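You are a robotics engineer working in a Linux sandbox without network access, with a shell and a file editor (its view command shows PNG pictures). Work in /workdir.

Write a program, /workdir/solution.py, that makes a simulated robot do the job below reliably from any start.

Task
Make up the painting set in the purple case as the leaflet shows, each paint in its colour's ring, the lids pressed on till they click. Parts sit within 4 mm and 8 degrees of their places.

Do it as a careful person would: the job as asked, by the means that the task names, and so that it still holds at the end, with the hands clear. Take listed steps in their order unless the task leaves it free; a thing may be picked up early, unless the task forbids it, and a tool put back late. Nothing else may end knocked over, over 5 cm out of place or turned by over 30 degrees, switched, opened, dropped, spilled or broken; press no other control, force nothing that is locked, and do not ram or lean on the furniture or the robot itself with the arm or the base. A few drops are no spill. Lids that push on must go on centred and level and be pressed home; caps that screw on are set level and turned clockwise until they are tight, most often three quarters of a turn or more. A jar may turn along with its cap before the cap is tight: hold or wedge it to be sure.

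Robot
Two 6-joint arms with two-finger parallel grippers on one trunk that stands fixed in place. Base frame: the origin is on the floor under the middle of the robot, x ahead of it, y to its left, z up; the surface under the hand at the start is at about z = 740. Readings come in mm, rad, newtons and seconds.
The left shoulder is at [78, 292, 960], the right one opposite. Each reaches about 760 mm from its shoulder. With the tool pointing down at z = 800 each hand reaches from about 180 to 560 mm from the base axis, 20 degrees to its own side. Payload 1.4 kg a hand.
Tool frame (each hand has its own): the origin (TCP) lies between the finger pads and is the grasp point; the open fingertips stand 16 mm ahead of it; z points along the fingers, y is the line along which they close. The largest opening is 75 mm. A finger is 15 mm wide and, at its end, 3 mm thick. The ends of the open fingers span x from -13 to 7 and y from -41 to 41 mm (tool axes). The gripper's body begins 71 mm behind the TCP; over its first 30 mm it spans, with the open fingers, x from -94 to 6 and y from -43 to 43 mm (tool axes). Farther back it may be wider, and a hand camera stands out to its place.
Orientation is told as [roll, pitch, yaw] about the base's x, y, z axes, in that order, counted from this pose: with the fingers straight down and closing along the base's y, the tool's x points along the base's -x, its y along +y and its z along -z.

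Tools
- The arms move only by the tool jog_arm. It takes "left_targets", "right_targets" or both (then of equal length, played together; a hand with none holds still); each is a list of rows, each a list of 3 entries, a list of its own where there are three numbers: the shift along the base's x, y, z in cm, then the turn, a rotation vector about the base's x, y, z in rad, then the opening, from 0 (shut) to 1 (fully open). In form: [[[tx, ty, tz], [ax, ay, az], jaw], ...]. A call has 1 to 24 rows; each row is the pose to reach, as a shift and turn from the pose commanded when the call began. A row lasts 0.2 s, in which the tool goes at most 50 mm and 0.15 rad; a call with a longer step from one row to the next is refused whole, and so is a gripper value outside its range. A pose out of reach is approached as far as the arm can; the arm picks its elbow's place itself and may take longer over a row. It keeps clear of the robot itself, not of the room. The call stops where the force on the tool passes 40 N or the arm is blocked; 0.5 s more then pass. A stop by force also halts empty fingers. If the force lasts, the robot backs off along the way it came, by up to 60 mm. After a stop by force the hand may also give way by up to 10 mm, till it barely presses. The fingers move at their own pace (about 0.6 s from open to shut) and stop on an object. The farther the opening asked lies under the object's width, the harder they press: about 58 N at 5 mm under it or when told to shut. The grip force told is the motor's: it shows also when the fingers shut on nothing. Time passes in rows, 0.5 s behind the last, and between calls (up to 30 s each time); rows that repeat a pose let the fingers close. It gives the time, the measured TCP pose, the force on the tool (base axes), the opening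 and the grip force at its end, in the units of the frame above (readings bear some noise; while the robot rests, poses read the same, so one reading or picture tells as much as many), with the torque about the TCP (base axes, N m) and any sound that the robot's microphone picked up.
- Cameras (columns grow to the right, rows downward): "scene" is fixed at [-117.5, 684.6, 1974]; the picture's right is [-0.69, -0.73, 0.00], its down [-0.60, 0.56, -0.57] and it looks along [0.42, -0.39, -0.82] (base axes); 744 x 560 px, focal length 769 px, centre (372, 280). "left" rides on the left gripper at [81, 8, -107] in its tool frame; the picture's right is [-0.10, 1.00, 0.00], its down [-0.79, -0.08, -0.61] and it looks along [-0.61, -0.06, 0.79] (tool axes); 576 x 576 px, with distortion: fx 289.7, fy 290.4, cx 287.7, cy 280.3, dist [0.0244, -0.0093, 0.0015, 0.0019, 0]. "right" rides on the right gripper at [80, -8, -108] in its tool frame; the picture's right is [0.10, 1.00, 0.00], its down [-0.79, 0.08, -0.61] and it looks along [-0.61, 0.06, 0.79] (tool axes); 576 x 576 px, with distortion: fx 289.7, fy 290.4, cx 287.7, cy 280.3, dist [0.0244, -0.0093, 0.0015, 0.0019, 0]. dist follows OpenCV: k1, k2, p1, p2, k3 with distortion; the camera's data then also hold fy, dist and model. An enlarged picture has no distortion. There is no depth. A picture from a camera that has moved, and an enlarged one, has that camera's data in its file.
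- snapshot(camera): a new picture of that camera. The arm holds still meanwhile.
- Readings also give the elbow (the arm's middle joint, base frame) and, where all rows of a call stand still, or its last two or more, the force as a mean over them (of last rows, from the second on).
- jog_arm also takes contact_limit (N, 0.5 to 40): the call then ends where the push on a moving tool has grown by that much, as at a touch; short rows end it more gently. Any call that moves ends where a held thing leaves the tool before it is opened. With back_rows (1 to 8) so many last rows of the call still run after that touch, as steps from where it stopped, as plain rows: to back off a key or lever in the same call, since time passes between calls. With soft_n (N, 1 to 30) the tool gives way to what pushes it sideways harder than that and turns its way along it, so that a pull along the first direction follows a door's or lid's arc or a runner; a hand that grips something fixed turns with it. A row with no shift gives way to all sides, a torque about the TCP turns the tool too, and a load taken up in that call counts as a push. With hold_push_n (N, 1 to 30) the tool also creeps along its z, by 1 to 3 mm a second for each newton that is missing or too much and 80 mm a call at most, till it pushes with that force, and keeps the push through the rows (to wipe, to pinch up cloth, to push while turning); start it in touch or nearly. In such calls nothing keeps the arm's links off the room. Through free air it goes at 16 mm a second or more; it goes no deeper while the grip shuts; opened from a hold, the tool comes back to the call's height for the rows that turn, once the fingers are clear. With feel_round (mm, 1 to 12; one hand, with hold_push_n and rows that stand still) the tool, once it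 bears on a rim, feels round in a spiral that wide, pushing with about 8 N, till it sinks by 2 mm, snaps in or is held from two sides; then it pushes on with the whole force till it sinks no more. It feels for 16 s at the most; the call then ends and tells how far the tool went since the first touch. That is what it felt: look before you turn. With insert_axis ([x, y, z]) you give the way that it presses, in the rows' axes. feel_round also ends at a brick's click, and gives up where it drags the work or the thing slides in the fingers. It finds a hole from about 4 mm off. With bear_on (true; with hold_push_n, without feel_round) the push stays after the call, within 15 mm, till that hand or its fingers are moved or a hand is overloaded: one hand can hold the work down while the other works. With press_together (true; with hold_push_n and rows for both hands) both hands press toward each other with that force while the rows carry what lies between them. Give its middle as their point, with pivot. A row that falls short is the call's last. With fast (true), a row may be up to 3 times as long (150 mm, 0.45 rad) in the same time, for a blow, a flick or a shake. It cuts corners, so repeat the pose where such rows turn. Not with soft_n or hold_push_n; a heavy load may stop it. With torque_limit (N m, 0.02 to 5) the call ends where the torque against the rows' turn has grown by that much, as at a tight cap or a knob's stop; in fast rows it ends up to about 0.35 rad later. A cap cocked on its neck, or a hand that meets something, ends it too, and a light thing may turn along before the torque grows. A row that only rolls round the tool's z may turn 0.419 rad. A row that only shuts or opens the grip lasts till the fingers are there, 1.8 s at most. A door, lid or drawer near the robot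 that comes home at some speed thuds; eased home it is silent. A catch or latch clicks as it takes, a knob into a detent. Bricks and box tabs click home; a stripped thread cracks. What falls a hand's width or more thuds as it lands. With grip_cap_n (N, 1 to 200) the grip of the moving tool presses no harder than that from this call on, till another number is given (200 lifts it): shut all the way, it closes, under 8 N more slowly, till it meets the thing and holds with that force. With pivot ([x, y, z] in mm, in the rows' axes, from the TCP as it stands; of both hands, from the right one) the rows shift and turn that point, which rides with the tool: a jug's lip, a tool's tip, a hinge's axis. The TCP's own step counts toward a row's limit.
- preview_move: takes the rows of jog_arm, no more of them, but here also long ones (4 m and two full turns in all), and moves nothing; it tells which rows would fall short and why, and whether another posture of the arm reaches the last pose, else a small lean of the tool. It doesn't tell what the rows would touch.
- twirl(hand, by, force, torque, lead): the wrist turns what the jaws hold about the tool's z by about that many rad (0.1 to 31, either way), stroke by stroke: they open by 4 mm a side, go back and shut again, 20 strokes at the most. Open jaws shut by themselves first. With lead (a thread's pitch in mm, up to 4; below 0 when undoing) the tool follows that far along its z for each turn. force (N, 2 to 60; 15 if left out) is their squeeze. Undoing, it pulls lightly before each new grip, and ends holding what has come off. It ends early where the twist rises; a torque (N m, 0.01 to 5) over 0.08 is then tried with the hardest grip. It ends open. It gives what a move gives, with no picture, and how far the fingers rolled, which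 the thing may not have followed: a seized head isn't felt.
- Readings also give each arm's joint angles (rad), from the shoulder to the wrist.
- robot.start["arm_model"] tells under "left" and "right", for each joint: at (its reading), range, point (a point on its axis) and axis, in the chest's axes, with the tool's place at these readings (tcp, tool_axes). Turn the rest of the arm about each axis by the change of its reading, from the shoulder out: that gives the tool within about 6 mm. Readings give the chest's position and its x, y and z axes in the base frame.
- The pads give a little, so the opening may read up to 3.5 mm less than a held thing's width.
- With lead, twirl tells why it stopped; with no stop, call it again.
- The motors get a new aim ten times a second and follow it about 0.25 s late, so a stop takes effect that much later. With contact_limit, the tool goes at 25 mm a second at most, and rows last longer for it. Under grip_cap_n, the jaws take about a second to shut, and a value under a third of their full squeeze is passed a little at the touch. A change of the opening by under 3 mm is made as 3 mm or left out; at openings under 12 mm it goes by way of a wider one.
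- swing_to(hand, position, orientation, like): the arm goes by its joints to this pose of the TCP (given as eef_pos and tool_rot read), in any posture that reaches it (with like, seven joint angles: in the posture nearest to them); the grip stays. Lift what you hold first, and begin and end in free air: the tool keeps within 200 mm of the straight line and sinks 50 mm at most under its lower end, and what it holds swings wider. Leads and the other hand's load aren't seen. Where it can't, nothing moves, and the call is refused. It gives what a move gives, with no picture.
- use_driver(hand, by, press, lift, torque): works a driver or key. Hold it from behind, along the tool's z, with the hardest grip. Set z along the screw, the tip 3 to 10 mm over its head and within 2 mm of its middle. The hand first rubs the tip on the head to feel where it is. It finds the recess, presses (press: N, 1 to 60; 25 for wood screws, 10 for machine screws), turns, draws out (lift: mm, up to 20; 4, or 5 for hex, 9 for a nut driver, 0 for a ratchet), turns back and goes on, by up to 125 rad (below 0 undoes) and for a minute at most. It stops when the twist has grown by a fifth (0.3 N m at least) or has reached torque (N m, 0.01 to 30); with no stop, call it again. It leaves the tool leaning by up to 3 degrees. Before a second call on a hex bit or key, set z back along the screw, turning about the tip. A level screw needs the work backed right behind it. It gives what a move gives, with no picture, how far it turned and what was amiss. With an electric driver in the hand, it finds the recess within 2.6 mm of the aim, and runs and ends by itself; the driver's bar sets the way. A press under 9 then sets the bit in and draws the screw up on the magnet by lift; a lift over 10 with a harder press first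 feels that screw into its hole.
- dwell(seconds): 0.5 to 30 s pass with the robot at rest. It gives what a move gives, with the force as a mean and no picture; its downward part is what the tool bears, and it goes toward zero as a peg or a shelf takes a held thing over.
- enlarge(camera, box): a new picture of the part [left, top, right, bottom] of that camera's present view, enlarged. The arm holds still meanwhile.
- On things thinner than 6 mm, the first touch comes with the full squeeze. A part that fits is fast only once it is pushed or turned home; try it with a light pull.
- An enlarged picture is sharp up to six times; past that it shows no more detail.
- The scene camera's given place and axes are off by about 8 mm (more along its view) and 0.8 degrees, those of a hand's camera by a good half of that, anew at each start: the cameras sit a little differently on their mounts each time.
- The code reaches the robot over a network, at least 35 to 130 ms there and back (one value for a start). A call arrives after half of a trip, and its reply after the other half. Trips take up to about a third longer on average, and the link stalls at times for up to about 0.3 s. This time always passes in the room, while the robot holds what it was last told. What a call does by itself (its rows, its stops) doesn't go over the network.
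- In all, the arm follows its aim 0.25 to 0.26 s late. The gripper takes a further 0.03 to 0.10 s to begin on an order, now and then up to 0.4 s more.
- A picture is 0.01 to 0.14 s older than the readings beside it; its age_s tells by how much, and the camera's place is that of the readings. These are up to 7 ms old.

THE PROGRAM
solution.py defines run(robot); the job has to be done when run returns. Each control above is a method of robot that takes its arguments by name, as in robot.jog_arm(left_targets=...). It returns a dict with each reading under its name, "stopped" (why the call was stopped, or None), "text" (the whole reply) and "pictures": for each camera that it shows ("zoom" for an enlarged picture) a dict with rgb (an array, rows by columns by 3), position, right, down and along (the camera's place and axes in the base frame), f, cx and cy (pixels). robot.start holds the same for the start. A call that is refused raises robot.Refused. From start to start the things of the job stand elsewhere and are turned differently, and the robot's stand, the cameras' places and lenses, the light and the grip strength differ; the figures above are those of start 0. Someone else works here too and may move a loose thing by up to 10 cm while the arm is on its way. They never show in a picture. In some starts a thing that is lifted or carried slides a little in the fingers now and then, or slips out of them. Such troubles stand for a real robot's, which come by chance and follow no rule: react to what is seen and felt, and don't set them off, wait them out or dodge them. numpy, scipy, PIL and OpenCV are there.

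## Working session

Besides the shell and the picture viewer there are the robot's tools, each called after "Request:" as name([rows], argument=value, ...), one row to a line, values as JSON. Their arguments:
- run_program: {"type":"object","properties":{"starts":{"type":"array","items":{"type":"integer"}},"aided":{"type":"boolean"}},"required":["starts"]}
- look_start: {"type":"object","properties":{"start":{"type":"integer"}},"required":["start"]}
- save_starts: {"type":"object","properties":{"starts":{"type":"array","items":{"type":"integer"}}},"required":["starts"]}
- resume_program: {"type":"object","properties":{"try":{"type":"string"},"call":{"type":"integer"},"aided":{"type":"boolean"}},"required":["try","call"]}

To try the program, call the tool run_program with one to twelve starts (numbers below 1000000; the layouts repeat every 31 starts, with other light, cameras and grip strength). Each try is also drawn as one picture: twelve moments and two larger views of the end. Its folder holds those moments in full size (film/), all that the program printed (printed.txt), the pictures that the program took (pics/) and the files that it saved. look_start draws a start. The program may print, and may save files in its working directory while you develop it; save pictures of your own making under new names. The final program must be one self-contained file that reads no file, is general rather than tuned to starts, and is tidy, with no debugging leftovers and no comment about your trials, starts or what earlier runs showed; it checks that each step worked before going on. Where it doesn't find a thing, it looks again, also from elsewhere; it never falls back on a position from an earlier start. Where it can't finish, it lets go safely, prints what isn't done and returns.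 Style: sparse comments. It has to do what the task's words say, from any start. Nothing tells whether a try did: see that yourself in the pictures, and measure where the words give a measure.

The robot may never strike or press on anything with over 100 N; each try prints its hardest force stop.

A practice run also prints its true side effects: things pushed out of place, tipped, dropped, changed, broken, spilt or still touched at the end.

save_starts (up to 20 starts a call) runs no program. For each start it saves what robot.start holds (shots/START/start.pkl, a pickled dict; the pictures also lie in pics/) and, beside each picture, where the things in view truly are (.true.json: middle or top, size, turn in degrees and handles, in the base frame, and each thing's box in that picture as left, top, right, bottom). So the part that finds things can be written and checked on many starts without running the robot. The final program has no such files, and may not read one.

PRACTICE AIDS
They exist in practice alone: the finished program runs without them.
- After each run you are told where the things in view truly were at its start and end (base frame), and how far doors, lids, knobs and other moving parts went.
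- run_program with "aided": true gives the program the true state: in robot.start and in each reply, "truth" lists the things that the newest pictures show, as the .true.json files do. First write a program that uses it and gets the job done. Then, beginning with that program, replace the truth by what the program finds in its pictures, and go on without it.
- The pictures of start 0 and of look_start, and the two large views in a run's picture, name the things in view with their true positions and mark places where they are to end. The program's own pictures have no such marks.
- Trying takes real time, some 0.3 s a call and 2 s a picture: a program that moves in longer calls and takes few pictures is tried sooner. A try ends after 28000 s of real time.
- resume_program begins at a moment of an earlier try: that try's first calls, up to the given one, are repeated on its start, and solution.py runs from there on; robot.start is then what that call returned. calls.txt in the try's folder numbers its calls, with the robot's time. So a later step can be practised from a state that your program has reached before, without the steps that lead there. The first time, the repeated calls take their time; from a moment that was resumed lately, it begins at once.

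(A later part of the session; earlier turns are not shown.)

```bash
cd /workdir && ls && ls src dev && wc -l src/*.py && cat src/70_job.py
```

```text
cache
dev
pics
runs
shots
solution.py
src
start0
dev:
__pycache__
build.py
bx.py
c1.py
c2.py
c3.py
c4.py
c5.py
c6.py
c7.py
cal.pkl
cam.py
cl.py
common.py
core.py
d1.py
drv.py
ds.py
e1.py
e2.py
e3.py
e4.py
e5.py
e6.py
e7.py
ed.py
ed_.py
f1.py
far.py
ff.py
fing.pkl
g1.py
gs.py
head.py
ih.py
ih2.py
ih3.py
k1.py
k2.py
k3.py
kin.py
l1.py
l2.py
l3.py
l4.py
l5.py
l6.py
l7.py
lf.py
lim.py
lw.py
ly.py
m1.py
m2.py
m3.py
m4.py
m5.py
mkshapes.py
mont.py
nn.sh
oor.py
p1.py
p2.py
p3.py
p4.py
p5.py
pk.py
plot.py
pockets.pkl
pp.py
q1.py
rec.py
rp.py
src_018
src_022
src_024
src_old
st.py
st2.py
sv.py
tail.py
tm.py
tr.py
x_drag.py
x_rows.py
z1.py
z2.py
z3.py

src:
10_base.py
15_shapes.py
20_view.py
30_case.py
35_gripper.py
36_parts.py
40_arm.py
50_rig.py
55_world.py
57_plan.py
60_sight.py
70_job.py
   124 src/10_base.py
    30 src/15_shapes.py
   152 src/20_view.py
   145 src/30_case.py
    75 src/35_gripper.py
   353 src/36_parts.py
   165 src/40_arm.py
   188 src/50_rig.py
   187 src/55_world.py
   229 src/57_plan.py
   204 src/60_sight.py
   473 src/70_job.py
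  2325 total


STEPS = (list(FIGURES), ["brush"], list(PAINTS), ["lid"])
GRIP = 25.0
HOVER, POISE = 45.0, 12.0
# How a part is edged in: tipped by so many degrees, so many mm short of the wall, then pushed to it with so many N.
EDGING = {"brush": (3.0, 2.5, 0.8), "lid": (7.0, -2.0, -0.8), "other": (8.0, 2.5, 1.0)}
# Row by row: mm below the mouth, and the shares of the tip, the shortfall and the push.
STROKE = np.array([[1.5, 1, 1, 0], [2, 1, 0.4, 0.5], [2.5, 1, 0, 1], [2.5, 1, 0, 1], [4, 0.9, 0, 1], [6, 0.7, 0, 0.9],
                   [8, 0.45, 0, 0.8], [9, 0.2, 0, 0.6], [10, 0.05, 0, 0.3], [10, 0, 0, 0]])


def ready(hand):
    return pose((320, 300 * SIDE[hand], 930), attitude(0, 10 * DEG))


def mouth(model):
    """How far above its end a part meets its place."""
    return 9.5 if model.name == "lid" else FOAM - FLOOR


def tipped(T, u, shift, degrees):
    """T shifted along the level direction u, with its edge on that side tipped down."""
    return nudged(T, np.r_[shift * u, degrees * DEG * np.cross(UP, u)])


def succeeds(label, action, *arguments):
    try:
        action(*arguments)
    except Setback as setback:
        print(f"{label}: {setback}")
        note("SETBACK", label, str(setback)[:30])  # dev
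        return False
    return True


class Job:
    """One arm works at a time; `held` is the pose in its tool frame of what it holds."""

    def __init__(self, robot):
        self.rig = Rig(robot)
        self.cal = self.rig.cal
        self.world = World(self.cal)
        self.sight = Sight(self.rig, self.world)
        self.planner = Planner(self.world)
        self.hand, self.held, self.first_case = None, None, None

    # Getting about

    def use(self, hand):
        """Brings this arm out over the table, or none, and the other out of its way."""
        if self.hand not in (None, hand):
            self.travel(ready(self.hand))
            self.rig.go(self.hand, PARKED)
            self.hand = None
        if hand != self.hand:
            self.hand = hand
            self.rig.go(hand, self.cal.joints(hand, ready(hand))[0])

    def stations(self, T, part=None, jaw=0.0):
        """The way up, across and down to a tool pose, no higher than needed."""
        hand, here = self.hand, self.rig.tool(self.hand)
        P = self.planner.points(hand, np.eye(4), max(self.rig.opening(hand), jaw))
        if part:
            P = np.r_[P, apply(self.held, body_points(part.model))]
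        H = cv2.dilate(self.world.heights(part), disc(6))
        for detour, z in itertools.product((False, True), np.arange(TABLE + 20, TABLE + 200, 7.0)):
            tops = [raised(S, max(z - S[2, 3], 0)) for S in (here, T)]
            if detour:
                tops.insert(1, sweep(hand, *tops, 3)[1])
                tops[1][0, 3] = 380
            way = np.concatenate([sweep(hand, A, B, 40) for A, B in zip(tops, tops[1:])])
            if self.world.clearance(H, apply(self.cal.tool(hand, self.rig.joints(hand, way)), P)).min() > 14:
                break
        return tops[int(tops[0][2, 3] < here[2, 3] + 1):] + [T] * int(tops[-1][2, 3] > T[2, 3] + 1)

    def travel(self, T, rest=0):
        self.rig.move(self.hand, *self.stations(T, jaw=75), jaw=75, rest=rest)

    def rise(self, height, jaw=None):
        rig, hand = self.rig, self.hand
        rig.play(hand, np.r_[[rig.sent(hand)] * 2, rig.route(hand, [raised(rig.tool(hand), height)], 15)], jaw)

    # Looking

    def close_up(self, model, T, margin=1.5):
        return self.rig.look_at(self.hand, apply(T, body_points(model) * [margin, margin, 1]))

    def vantage(self, hand, xy, distance, heading, tilt):
        """A tool pose within reach from which a spot shows clear of the fingers, or None."""
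        target, mount = np.r_[xy, TABLE], self.cal.mount(hand)
        d, H = target - root(hand), self.world.heights()
        for f, lean, more in itertools.product((1, 0.7, 0.4), (0, 12, -12, 24, -24, -36), (0, 40)):
            R = attitude(np.arctan2(d[1], d[0]) + heading * f * DEG, (tilt + lean) * DEG)
            T = pose(target - R @ apply(mount, (distance + more) * unit(np.array([0, -0.42, 1]))), R)
            q, spare = self.cal.joints(hand, T)
            free = T[2, 3] > TABLE + 110 and self.world.clearance(H, self.planner.points(hand, T, 75.0)) > 40
            free &= norm((T[:3, 3] - root(hand))[:2]) > 200 and (T @ mount)[0, 3] > 140
            if free and spare > 12 and (abs(q - (LOW + HIGH) / 2) < (HIGH - LOW) / 2 - 0.03).all():
                return T
        return None

    def overlook(self, xy, heading=0):
        """A picture of a spot from a hand above it, or None."""
        for hand in sorted(SIDE, key=lambda h: norm(root(h)[:2] - xy) - 200 * (h == self.hand)):
            T = self.vantage(hand, xy, 300, heading, 15)
            if T is not None:
                self.use(hand)
                self.travel(T, rest=4)
                return self.rig.look(hand)
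        return None

    def spot_case(self, view):
        """Looks for the case anywhere in a view."""
        T = view and find_case(view, self.cal.camera(view))
        if T is None:
            return False
        self.cal.x[40:], self.first_case = (T[0, 3], T[1, 3], yaw_of(T)), T
        self.cal.loosen_case(40)
        closer = self.rig.look_at(view.name, self.sight.case_corners())
        return self.sight.case(closer, self.sight.bodies(), rough=True) is not None

    def locate_case(self):
        self.use(None)
        if not (self.spot_case(self.rig.look("scene")) or
                any(self.spot_case(self.overlook(np.array([420.0, y]))) for y in (0, 200, -200))):
            raise Setback("the case was not found")

    def calibrate(self, hand):
        self.use(hand)
        fingers = 0
        for heading, tilt, distance in ((0, 20, 360), (70, 10, 300), (35, 45, 330), (-35, 45, 330), (-70, 10, 300)):
            T = self.vantage(hand, self.cal.case()[:2, 3], distance, heading, tilt)
            if T is not None:
                self.rig.move(hand, T, rest=4)
                view = self.rig.look(hand)
                if self.sight.case(view, rough=True) is None:
                    self.spot_case(view)
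                fingers += fingers < 2 and self.sight.fingers(view)

    def survey(self):
        """Looks over the table with the scene camera, tile by tile."""
        self.use(None)
        world, size = self.world, np.array([240.0, 440.0])
        lows = [np.array([x, y]) for x in 130 + size[0] * np.arange(3) for y in -610 + size[1] * np.arange(3)]
        views = [self.rig.look_at("scene", rectangle(-55, size[0] + 55, -55, size[1] + 55) + [*low, TABLE]) for low in lows]
        world.seen[:] = False
        for view in views + [self.rig.look("scene")] * (world.leaflet is None):
            world.chart(view, self.cal.camera(view))
        if world.leaflet is None:
            world.find_leaflet()
        for view, low in zip(views, lows):
            self.sight.scan(view, low - 70, low + size + 70)

    def look_for(self, part, xy, heading=0):
        view = self.overlook(xy, heading)
        if view:
            self.world.chart(view, self.cal.camera(view))
            self.sight.scan(view, xy - 230, xy + 230)
            if part.pose is None:
                self.sight.seek(view, part, xy)
        return part.pose is not None

    def search(self, part):
        """Looks where the part was last, then from afar, then on the case and all over the table."""
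        if part.near is not None:
            if self.look_for(part, part.near) or self.look_for(part, part.near, 45):
                return
            self.survey()
        spots = list(itertools.product((210.0, 380.0, 550.0, 700.0), (450.0, 150.0, -150.0, -420.0)))
        while spots and part.pose is None:
            spots.sort(key=lambda xy: self.world.unseen(xy) / 10 - (0 if part.near is None else norm(xy - part.near)))
            self.look_for(part, np.array(spots.pop()))
        if part.pose is None and not self.look_for(part, self.cal.case()[:2, 3]):
            part.setbacks += 2
            raise Setback("it was not found")

    def in_place(self, parts):
        """Those of the parts that show in their places, from one side or another."""
        seen = []
        for heading in (0, 50, -50):
            view = len(seen) < len(parts) and self.overlook(self.cal.case()[:2, 3], heading)
            if view and (self.sight.case(view, self.sight.bodies()) is not None or self.spot_case(view)):
                seen += [p for p in parts if p not in seen and self.sight.seated(view, p.model, p.place)]
        return seen

    # Taking

    def plan(self, part, before=None):
        move = self.planner.plan(part, self.world.places(part.model.name), self.hand, before)
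        if move is None:
            raise Setback("there is no way to take it")
        note("PLAN", part.model.name, part.xy, move.hand, np.arccos(-move.grasp[2, 2]) / DEG, move.place, move.cost)  # dev
        return move

    def approach(self, part):
        """Brings the open hand over the part and sights it there till it is seen at rest; gives the move to make."""
        move = self.plan(part)
        for _ in range(5):
            self.use(move.hand)
            first, hover, jaw = part.xy, raised(part.pose @ move.grasp, HOVER), max(move.opening, 50)
            self.rig.arrive(move.hand, *self.stations(hover, jaw=jaw), jaw=jaw)
            for margin in (3.0, 2.0, 2.0):
                last, T = part.pose, self.sight.lying(self.close_up(part.model, part.pose, margin), part)
                if T is None:
                    raise Setback("it is not where it was")
                self.world.put(part, T)
                if margin < 3 and norm(between(last, part.pose)[:2]) < 2.5:
                    break
            else:
                continue
            move = self.plan(part, move if norm(part.xy - first) < 20 else None)
            off = between(hover, raised(part.pose @ move.grasp, HOVER))
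            if move.hand == self.hand and norm(off[:3]) < 12 and norm(off[3:]) < 6 * DEG:
                return move
        raise Setback("it does not lie still")

    def descend(self, part, move):
        """Comes down from the hover, and does so again while the hand is seen to be off its mark."""
        rig, hand, top, rows = self.rig, self.hand, HOVER, np.zeros((0, 6))
        for _ in range(3):
            T = part.pose @ move.grasp
            rig.play(hand, np.r_[rows, rig.descent(hand, T, top)], move.opening)
            seen = self.sight.in_jaws(self.close_up(part.model, part.pose), part)
            part.pose, tool = part.pose if seen is None else level(seen), rig.tool(hand)
            off = between(tool, part.pose @ move.grasp)
            across = off[:3] @ tool[:3, 1]
            note("around", off[:3], across, off[3:] / DEG, "miss", between(tool, T)[:3], rig.miss[:3])  # dev
            amiss = norm((off[:3] - across * tool[:3, 1]) * [1, 1, 1.3])
            if amiss < 2.6 and abs(across) < 4 and norm(off[3:]) < 7 * DEG:
                break
            rig.miss[:3] += 0.8 * between(tool, T)[:3].clip(-6, 6)
            top, rows = 30, rig.route(hand, [raised(tool, 30)], 15)

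    def pick(self, part, move):
        rig, hand = self.rig, self.hand
        rig.grip(hand, GRIP)
        note("gripped", rig.opening(hand), move.width, rig.state[hand + "_gripper_force"])  # dev
        if not -5 < rig.opening(hand) - move.width < 4:
            raise Setback("the fingers missed it")
        self.held = inv(rig.tool(hand)) @ part.pose
        self.held[1, 3] = inv(move.grasp)[1, 3]
        self.sight_hold(part)

    def sight_hold(self, part):
        """Takes note of how the part sits in the fingers; gives the picture, or None where it does not show."""
        view = self.close_up(part.model, self.rig.tool(self.hand) @ self.held)
        held = self.sight.in_hand(view, part, self.held)
        if held is None:
            return None
        self.held = held
        return view

    def drag(self, part, move):
        """Draws the part along in short strokes, for as long as it is seen to follow."""
        rig, hand = self.rig, self.hand
        T, first = raised(part.pose @ move.grasp, -move.GAP), part.pose
        for stroke in range(3):
            way = move.STROKE * (stroke + np.array([[0, 0, 0, 0, 0.15, 0.5, 0.85, 1, 1]]).T)
            bear = move.FORCE * (0.4 * (way > 0) * move.pull - UP)
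            bear[:2] *= 1 if stroke else np.array([[0], [0.5]])
            q = rig.joints(hand, pose(rig.miss[:3] + way * move.pull) @ T)
            rig.play(hand, rig.led(q + [rig.push(hand, row, (0, 0, 16), force) for row, force in zip(q, bear)]))
            part.pose = led = pose((rig.tool(hand) - T)[:3, 3] * [1, 1, 0]) @ first
            seen = self.sight.in_jaws(self.close_up(part.model, part.pose, 2), part)
            note("DRAG", part.model.name, "tool", (rig.tool(hand) - T)[:3, 3], "part", None if seen is None else between(first, seen) * [1, 1, 1, 57, 57, 57])  # dev
            if seen is not None:
                part.pose = flat(*seen[:2, 3], yaw_of(seen), first[2, 3])
            if seen is None or norm(between(led, seen)[:2]) > 7:
                break
        self.rise(40)
        if between(first, part.pose)[:3] @ move.pull < 5:
            raise Setback("it does not follow the fingertips")

    # Placing

    def carry(self, part, T):
        self.rig.arrive(self.hand, *self.stations(T @ inv(self.held), part), step=35)

    def release(self):
        self.held = None
        self.rise(40, self.rig.opening(self.hand) + RELEASE)

    def set_down(self, part, goal):
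        rig, hand = self.rig, self.hand
        self.carry(part, raised(goal, 20))
        if self.sight_hold(part) is None and rig.opening(hand) < 5:
            raise Setback("it has left the fingers")
        rig.play(hand, rig.descent(hand, raised(goal, -3) @ inv(self.held), 23))
        part.pose = flat(*(rig.tool(hand) @ self.held)[:2, 3], yaw_of(goal), goal[2, 3])
        self.release()

    def low_side(self, part, move, tip, attempt):
        """The level direction, square to the grip, in which the part's leading edge is to lie, and its tip."""
        top, maps = raised(self.cal.case() @ move.goal, mouth(part.model)), self.planner.maps(part)
        ahead = unit(np.cross((top @ inv(self.held))[:3, 1], UP))
        drift = self.cal.case()[:3, 3] - self.first_case[:3, 3]
        bias = drift @ ahead / 10 + 2 * (part.model.name == "brush") * (ahead @ top[:3, 1])
        for tip in (tip, tip / 2, 0):
            T = np.array([raised(tipped(top, ahead, 0, tip * s), 2) for s in (1, -1)]) @ inv(self.held)
            costs = self.planner.strain(self.hand, T, move.width, maps, -1) + [bias, -bias]
            note("sides", costs)  # dev
            if np.isfinite(costs).any():
                return ahead * (1, -1)[costs.argsort()[attempt // 2 % 2 if costs.max() < 20 else 0]], tip
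        raise Setback("its place is out of reach with this hold")

    def poise(self, part, move, offset):
        """Holds the part over its place, at `offset` of the mouth; gives the mouth's pose as it shows from there."""
        rig, hand, model = self.rig, self.hand, part.model
        top, from_above = raised(move.goal, mouth(model)), False
        for left in (2, 1, 0):
            self.carry(part, offset(self.cal.case() @ top))
            view = self.sight_hold(part)
            if view is None:
                raise Setback("it does not show in the fingers")
            now = rig.tool(hand) @ self.held
            self.cal.loosen_case(0 if from_above else 1)
            case = self.sight.case(rig.look(hand), self.sight.bodies(part) + [(model, now)])
            if case is None and left and not from_above:
                from_above = True
                self.sight_from_above(part)
                continue
            case = self.cal.case() if case is None else case
            off = between(now, offset(case @ top))
            if norm(off[:3]) < 7 and norm(off[3:]) < 6 * DEG:
                break
        note("poise", off[:3], off[3:] / DEG, "miss", rig.miss[:3])  # dev
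        end = self.sight.under_lid(view, case @ move.goal, now) if model.name == "lid" else case @ move.goal
        return raised(end, mouth(model))

    def sight_from_above(self, part):
        """Rises and finds the case anew, where it does not show from low over it."""
        rig, hand = self.rig, self.hand
        rig.arrive(hand, raised(rig.tool(hand), 60))
        self.cal.loosen_case(3)
        if self.sight.case(rig.look(hand), self.sight.bodies(part) + [(part.model, rig.tool(hand) @ self.held)]) is None:
            if not any(self.spot_case(rig.look(name)) for name in ("scene", hand)):
                raise Setback("the case is not where it was")

    def edge_in(self, part, move, attempt, aside):
        """One try: dips the leading edge, slides it to the wall and levels the part as it sinks.

        Aims `aside` mm along the grip. Gives where the part has got to from the mouth of its place."""
        rig, hand, model = self.rig, self.hand, part.model
        tip, short, force = EDGING.get(model.name, EDGING["other"])
        u, tip = self.low_side(part, move, tip, attempt)
        top = self.poise(part, move, lambda T: raised(tipped(T, u, -short, tip), POISE))
        goal = pose(aside * rig.tool(hand)[:3, 1] + 1.2 * (attempt >= 3) * rz(2.4 * attempt)[:, 0]) @ top
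        T = np.array([raised(tipped(goal, u, -short * s, tip * t), -depth) for depth, t, s, _ in STROKE]) @ inv(self.held)
        q = rig.joints(hand, pose(rig.miss[:3]) @ T)
        q = q + rig.push(hand, q[0], self.held[:3, 3], force * STROKE[:, 3:] * u)
        succeeds(model.name, rig.play, hand, np.r_[rig.descent(hand, T[0], POISE + STROKE[0, 0]), rig.led(q)])
        end = between(top, rig.tool(hand) @ self.held)
        note("EDGE", model.name, "u", u[:2], "end", end[:3], end[3:] / DEG)  # dev
        return end[:3]

    def press(self, force):
        """Bears straight down on the held lid."""
        rig, hand = self.rig, self.hand
        bear = rig.push(hand, rig.q(hand), self.held[:3, 3], -force * UP)
        rows = rig.sent(hand) + np.array([0, 0, 0.3, 0.6, 0.85, 1, 1, 0.6, 0.25, 0])[:, None] * bear
        note("PRESS", force)  # dev
        rig.play(hand, rows, 0, grip_cap_n=200)

    def insert(self, part, move):
        rig, lid, clicks = self.rig, part.model.name == "lid", self.rig.clicks
        aside = 0.0
        for attempt in range(6):
            end = self.edge_in(part, move, attempt, aside)
            sunk, aside = end[2] < -3.2, np.clip(aside - 0.6 * end @ rig.tool(self.hand)[:3, 1], -3, 3)
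            for force in (22, 28, 34) if lid and sunk else ():
                if rig.clicks == clicks:
                    succeeds("lid", self.press, force)
            if rig.clicks > clicks if lid else sunk:
                break
        else:
            raise Setback("it does not go home")
        part.pose, part.place = self.cal.case() @ move.goal, move.place
        self.release()
        view = rig.look(self.hand)
        self.cal.loosen_case(2)
        self.sight.case(view, self.sight.bodies())
        if not (self.sight.seated(view, part.model, part.place) or lid or self.in_place([part])):
            part.lose()
            raise Setback("it does not show in its place")

    # The job

    def transfer(self, part):
        """Takes the part to its place, or a stage nearer to it."""
        move = self.approach(part)
        part.tried.append((part.pose @ move.grasp)[:3, :3])
        self.descend(part, move)
        if isinstance(move, Drag):
            self.drag(part, move)
        elif move.place:
            self.pick(part, move)
            self.insert(part, move)
        else:
            self.pick(part, move)
            self.set_down(part, move.goal)
        part.tried.pop()

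    def recover(self, part=None):
        """Lifts the hand clear and puts back what it still holds; the part is then to be looked for."""
        rig, hand = self.rig, self.hand
        if hand:
            self.rise(40, rig.opening(hand) + RELEASE if self.held is None else 0)
        if self.held is not None and rig.opening(hand) < 5:
            part.pose, self.held = level(rig.tool(hand) @ self.held), None
        if self.held is not None:
            self.set_down(part, self.planner.refuge(hand, part, self.held))
            self.locate_case()
        if part and not part.place:
            part.lose()

    def urgency(self, part):
        """Missing parts come first, then far ones, while the case is low, then those beside the arm in use."""
        if part.pose is None:
            return -(part.setbacks // 3), np.inf
        return -(part.setbacks // 3), part.range * 10 if part.range > 640 else SIDE[self.hand or "left"] * part.xy[1]

    def work(self, part):
        if not succeeds(part.model.name, self.search if part.pose is None else self.transfer, part):
            part.setbacks += 1
            any(succeeds(part.model.name, self.recover, part) for _ in range(3))
            self.held = None

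    def step(self, names):
        for _ in range(60):
            todo = [p for p in self.world.kit if p.model.name in names and not p.place and p.setbacks < 6]
            todo = [p for p in todo if self.world.places(p.model.name)]
            if todo:
                self.work(max(todo, key=self.urgency))

    def prepare(self):
        self.recover()
        for hand in SIDE:
            self.rig.go(hand, PARKED)
        self.hand = None
        self.locate_case()
        for hand in SIDE:
            self.calibrate(hand)
        self.survey()
        for part in self.world.kit:
            if part.pose is None:
                self.work(part)

    def review(self):
        """Looks the set over; what does not show in its place is to be done again."""
        lidded = [p.place for p in self.world.parts if p.model.name == "lid"]
        parts = [p for p in self.world.parts if p.place and not (p.model.name in PAINTS and p.place in lidded)]
        amiss = set(parts) - set(self.in_place(parts))
        for part in amiss:
            if part.model.name != "lid":
                part.lose()
        if amiss:
            raise Setback("not seen in place: " + ", ".join(p.model.name for p in amiss))

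    def run(self):
        if any(succeeds("start", self.prepare) for _ in range(3)):
            for _ in range(2):
                for names in STEPS:
                    self.step(names)
                if succeeds("review", self.review):
                    break
        any(succeeds("end", self.use, None) for _ in range(3))
        undone = [p.model.name for p in self.world.kit if not p.place]
        print("Not done: " + ", ".join(undone) if undone else "The set is made up.")


def run(robot):
    Job(robot).run()
```

```bash
cd /workdir && cat src/50_rig.py && cat dev/x_rows.py
```

```text
class Setback(Exception):
    """A step did not turn out as planned."""


class Refusal(Setback):
    pass


class Rig:
    """Moves the arms and takes pictures in true, calibrated coordinates.

    The joints are soft: they stop short of their aim by LAG, and a force is made by aiming past the pose.
    Each joint is brought to a fine pose from one known side, from SLACK away."""
    LAG = np.array([2.8, 8.0, 3.0, 2.0, 3.5, 3.0]) / 1000
    SLACK = np.array([14.0, 26.0, 18.0, 18.0, 14.0, 14.0]) / 1000
    CREEP = np.array([1, 0.6, 0.35, 0.17, 0.05, 0])
    GIVE = 1 / np.array([80.0, 75.0, 80.0, 10.0, 10.0, 10.0]) + FLEX

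    def __init__(self, robot):
        self.robot, self.pictures, self.clicks = robot, robot.start["pictures"], 0
        self.take(robot.start)
        self.aim, self.jaw = dict(self.read), dict.fromkeys(SIDE, 75.0)
        self.white = {name: View(picture).white for name, picture in self.pictures.items()}
        self.cal = Calibration({hand: inv(self.read[hand]) @ given_pose(self.pictures[hand]) for hand in SIDE})
        self.way, self.miss = np.ones(6), np.zeros(6)

    def take(self, state):
        self.state = state
        turns = {hand: Rotation.from_euler("xyz", state[hand + "_tool_rot"]).as_matrix() for hand in SIDE}
        self.read = {hand: pose(state[hand + "_eef_pos"], turns[hand] @ DOWN) for hand in SIDE}

    def order(self, control, arguments):
        try:
            self.take(control(**arguments))
        except self.robot.Refused as refusal:
            raise Refusal(f"a move was refused: {refusal}")
        self.clicks += "snap" in self.state["text"]
        return self.state["stopped"]

    def settle(self, hand, stop=None):
        """Takes the aim back to where the arm stands, as a move that was cut short leaves it unknown."""
        self.aim[hand] = self.read[hand]
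        with contextlib.suppress(Refusal):
            self.order(self.robot.swing_to, self.posture(hand, inverse(hand, self.aim[hand])[0]))
        if stop:
            raise Setback(stop)

    def q(self, hand):
        return np.delete(self.state[hand + "_joint angles"], 2)

    def opening(self, hand):
        return self.state[hand + "_opening"]

    def tool(self, hand):
        q = self.q(hand)
        return self.cal.tool(hand, q) @ inv(forward(hand, q)) @ self.read[hand]

    def sent(self, hand):
        return inverse(hand, self.aim[hand])[0]

    def joints(self, hand, T, least=0.3):
        """Joint angles for tool poses, drawn in to keep `least` mm of reach and the wrist's range, and off the trunk."""
        q, spare = self.cal.joints(hand, T)
        inward = unit((root(hand) - T[..., :3, 3]) * [1, 1, 0])
        shift = inward * (least - spare).clip(0)[..., None] + vec(crowding(forward(hand, q)), 0, 0)
        for _ in range(8):
            q = self.cal.joints(hand, pose(shift) @ T)[0]
            shift = shift + inward * 130 * (q[..., 3:4] - HIGH[3]).clip(0)
        return q.clip(LOW, HIGH)

    @staticmethod
    def posture(hand, q):
        T = forward(hand, q)
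        return dict(hand=hand, position=T[:3, 3].tolist(), like=np.insert(q, 2, 0).tolist(),
                    orientation=Rotation.from_matrix(T[:3, :3] @ DOWN).as_euler("xyz").tolist())

    def go(self, hand, q):
        """Goes to a posture through free air, row by row where a swing is refused."""
        try:
            stop = self.order(self.robot.swing_to, self.posture(hand, q))
        except Refusal:
            note("SWING REFUSED")  # dev
            return self.play(hand, np.linspace(self.sent(hand), q, 16))
        self.aim[hand] = forward(hand, q)
        if stop:
            self.settle(hand, stop)

    def play(self, hand, rows, jaws=None, **options):
        """Goes through rows of joint angles."""
        jaws = np.broadcast_to(self.jaw[hand] if jaws is None else jaws, len(rows)).clip(0, 75)
        todo = list(zip(forward(hand, np.clip(rows, LOW, HIGH)), jaws))
        while todo:
            first, aim, targets = self.aim[hand], self.aim[hand], []
            while todo and len(targets) < 24 and norm(between(first, aim)[3:]) < 2.3:
                x, self.jaw[hand] = between(aim, todo[0][0]), todo[0][1]
                steps = int(max(norm(x[:3]) / 49.5, norm(x[3:]) / 0.145)) + 1
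                aim, todo = nudged(aim, x / steps), todo[steps == 1:]
                x = between(first, aim)
                targets.append([(x[:3] / 10).tolist(), x[3:].tolist(), float(self.jaw[hand] / 75)])
            stop = self.order(self.robot.jog_arm, {hand + "_targets": targets, **options})
            self.aim[hand] = aim
            if stop or "out of reach" in self.state["text"]:
                note("STOP" if stop else "OUT OF REACH", self.state["text"][-200:])  # dev
                self.settle(hand, stop)

    def route(self, hand, stations, step):
        """Rows from the present command through true tool poses, eased in and out at each."""
        rows, share = [self.sent(hand)], np.linspace(0, 1, 41)
        stations = [self.tool(hand)] + list(stations)
        room = [np.clip(self.cal.joints(hand, T)[1], 0.3, 12) for T in stations]
        room[1:-1] = np.maximum(room[1:-1], min(room[0], room[-1]) + 2)
        for A, B, ends in zip(stations, stations[1:], zip(room, room[1:])):
            q = self.joints(hand, sweep(hand, A, B, len(share)), np.interp(share, (0, 1), ends))
            lead = np.where((len(rows) == 1) & (abs(q[20] - q[0]) > 0.005), np.sign(q[20] - q[0]) * self.LAG, rows[-1] - q[0])
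            q = (q + (1 - share[:, None]) ** 2 * lead).clip(LOW, HIGH)
            dense = forward(hand, q)
            moves = np.array([between(S, T) for S, T in zip(dense, dense[1:])])
            cost = np.max([norm(moves[:, :3]) / step, norm(moves[:, 3:]) / 0.14, abs(np.diff(q, axis=0)).max(1) / 0.18], 0)
            cost = np.r_[0, np.cumsum(cost + 1e-6)]
            k = np.arange(int(cost[-1] + 2.2)) + 0.5
            marks = np.cumsum(np.minimum(np.minimum(k, k[::-1]) / 2.2, 1))
            rows += list(vec(*[np.interp(marks / marks[-1] * cost[-1], cost, c) for c in q.T]))
        return np.array(rows[1:])

    def move(self, hand, *stations, jaw=None, step=45.0, rest=0):
        rows = self.route(hand, stations, step)
        self.play(hand, np.r_[rows, np.tile(rows[-1], (rest, 1))], jaw)

    def arrive(self, hand, *stations, jaw=None, step=45.0):
        """Creeps onto the last pose from the sides that a descent from there keeps, and notes what it misses."""
        q = self.joints(hand, raised(stations[-1], np.array([0, -10])))
        self.way = np.where(q[1] - q[0] < -0.002, -1, 1)
        rows = self.route(hand, stations, step)
        blend = np.linspace(0, 1, min(len(rows), 4) + 1)[1:, None]
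        rows[-len(blend):] += blend * self.way * (self.LAG - self.SLACK)
        self.play(hand, np.r_[rows, q[0] + self.way * (self.LAG - self.SLACK * self.CREEP[:, None])], jaw)
        self.miss = between(self.tool(hand), self.cal.tool(hand, q[0])) * [0.7, 0.7, 0.7, 0, 0, 0]

    def descent(self, hand, T, top):
        """Rows that come straight down onto T from `top` mm above it, after `arrive`."""
        heights = np.r_[top + np.array([0, 0, -0.5, -1.5, -3]), np.linspace(top - 5, 2, max(int(top / 9), 1) + 1), 0.5, 0]
        fade = np.r_[1, self.CREEP, np.zeros(len(heights))][:len(heights), None]
        return self.joints(hand, raised(nudged(T, self.miss), heights)) + self.way * (self.LAG - self.SLACK * fade)

    def led(self, rows):
        """Rows that go on from a descent, each joint led by its lag in the way that it turns."""
        way, out = self.way, []
        for before, q in zip(rows, rows[1:]):
            way = np.where(abs(q - before) > 0.002, np.sign(q - before), way)
            out.append(q + way * self.LAG)
        return np.array(out)

    def push(self, hand, q, point, force):
        """The change of aim that makes a point of the tool bear on things with this force, in N."""
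        lever = (forward(hand, q + 1e-4 * np.eye(6)) - forward(hand, q)) @ np.r_[point, 1] / 0.1
        return self.GIVE * (np.asarray(force) @ lever[:, :3].T)

    def grip(self, hand, force):
        """Shuts the fingers with the aim taken back to where the arm stands, as their motion frees its joints."""
        self.play(hand, [inverse(hand, self.read[hand])[0]] * 2, [self.jaw[hand], 0], grip_cap_n=force)

    def look(self, name, box=None):
        height, width = self.pictures[name]["rgb"].shape[:2]
        reply = self.robot.enlarge(camera=name, box=[float(b) for b in (box or (0, 0, width, height))])
        view = View(reply["pictures"]["zoom"], name, self.white[name])
        self.white[name] = view.white
        if name == "scene":
            for hand in SIDE:
                hide_arm(view, self.cal.camera(view), self.cal.base(hand) @ np.array(links(hand, self.q(hand))))
        else:
            view.q, view.opening = self.q(name), self.opening(name)
            self.read[name] = view.given @ inv(self.cal.mounts[name])
            hide_gripper(view, self.cal.mount(name), 1.5)
        return view

    def look_at(self, name, points):
        """An enlarged picture that takes in these points."""
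        p = self.pictures[name]
        cam = nudged(given_pose(p), self.cal.of("scene")) if name == "scene" else \
            self.tool(name) @ self.cal.mount(name)
        v = apply(inv(cam), points)
        size = np.array(p["rgb"].shape[1::-1])
        u = (p["f"] * v[:, :2] / np.maximum(v[:, 2:], 1) + [p["cx"], p["cy"]]).clip(0, size)
        half = size / 2 * max((np.ptp(u, axis=0) / size).max(), 1 / 6)
        middle = ((u.max(0) + u.min(0)) / 2).clip(half, size - half)
        return self.look(name, [*(middle - half), *(middle + half)])
V1 = np.array([[0.5, 1, 1, 0, 0], [0.5, 1, 1, 0, 0.6], [0.5, 1, 1, 0, 1], [0.7, 1, 0.6, 0.3, 1], [1, 1, 0.2, 0.7, 1], [1, 1, 0, 1, 1],
               [1, 1, 0, 1, 1], [1.5, 0.8, 0, 1, 1], [2, 0.55, 0, 1, 1], [3, 0.3, 0, 0.8, 1], [5, 0.1, 0, 0.5, 0.8], [8, 0, 0, 0.2, 0.4], [9.5, 0, 0, 0, 0]])
V0 = np.c_[STROKE, np.zeros(len(STROKE))]
def trial(self, part, move, table, tip, short, force, down, label, attempt=0):
    rig, hand, model = self.rig, self.hand, part.model
    u, tip = self.low_side(part, move, tip, attempt)
    top = self.poise(part, move, lambda T: raised(tipped(T, u, -short, tip), POISE))
    T = np.array([raised(tipped(top, u, -short * s, tip * t), -depth) for depth, t, s, _, _ in table]) @ inv(self.held)
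    q = rig.joints(hand, pose(rig.miss[:3]) @ T)
    q = q + rig.push(hand, q[0], self.held[:3, 3], force * table[:, 3:4] * u - down * table[:, 4:] * UP)
    v = np.cross(UP, u)
    def where():
        e = between(top, rig.tool(hand) @ self.held)
        return f"{e[:3] @ u:5.1f}{e[:3] @ v:5.1f}{e[2]:5.1f}{e[3:] @ v / DEG:5.1f} |"
    rig.play(hand, rig.descent(hand, T[0], POISE + table[0, 0]))
    out = [where()]
    for row in rig.led(q):
        rig.play(hand, [row]); out.append(where())
    note("ROWS", model.name, label, "tilt", round(np.arccos(-move.grasp[2, 2]) / DEG), "ux", round(u[0], 1), "\n   " + "".join(out))
def hold(self, part):
    for _ in range(6):
        move = self.approach(part); self.descend(part, move)
        if isinstance(move, Drag): self.drag(part, move); continue
        self.pick(part, move)
        if move.place: return move
        self.set_down(part, move.goal)
def _run(self):
    self.prepare(); W = self.world
    rng = lambda xy: min(norm(apply(self.cal.case(), [*xy, 0])[:2] - root(h)[:2]) for h in SIDE)
    fig = max(FIGURES, key=lambda k: rng(FIGURES[k])); pot = max(PAINTS, key=lambda k: rng(PAINTS[k]))
    def a():
        part = W.loose(fig)[0]; move = hold(self, part)
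        for k in range(4):
            trial(self, part, move, V0, 8, 2.5, 1.0, 0, "V0", k) ; trial(self, part, move, V1, 10, 2.5, 0.8, 1.2, "V1", k)
        self.insert(part, move)
    def b():
        part = W.loose(pot)[0]; self.insert(part, hold(self, part))
        part = min(W.loose("lid"), key=lambda p: p.range); move = hold(self, part)
        for k in range(4):
            trial(self, part, move, V0, 7, -2, -0.8, 0, "V0"); trial(self, part, move, V1, 11, -2.5, -0.6, 1.2, "V1")
    for act in (b, a):
        if not succeeds("x", act): pass
        p = [p for p in W.kit if p.pose is not None and not p.place]
        if self.held is not None:
            part = min(W.loose("lid" if act is b else fig), key=lambda p: p.range); succeeds("rec", self.recover, part); self.held = None
Job.run = _run
def run(robot):
    robot=_R[0]=_Rec(robot); robot.job=Job(robot)
    try: robot.job.run()
    finally: note('clock',robot.job.rig.state['clock'])
```

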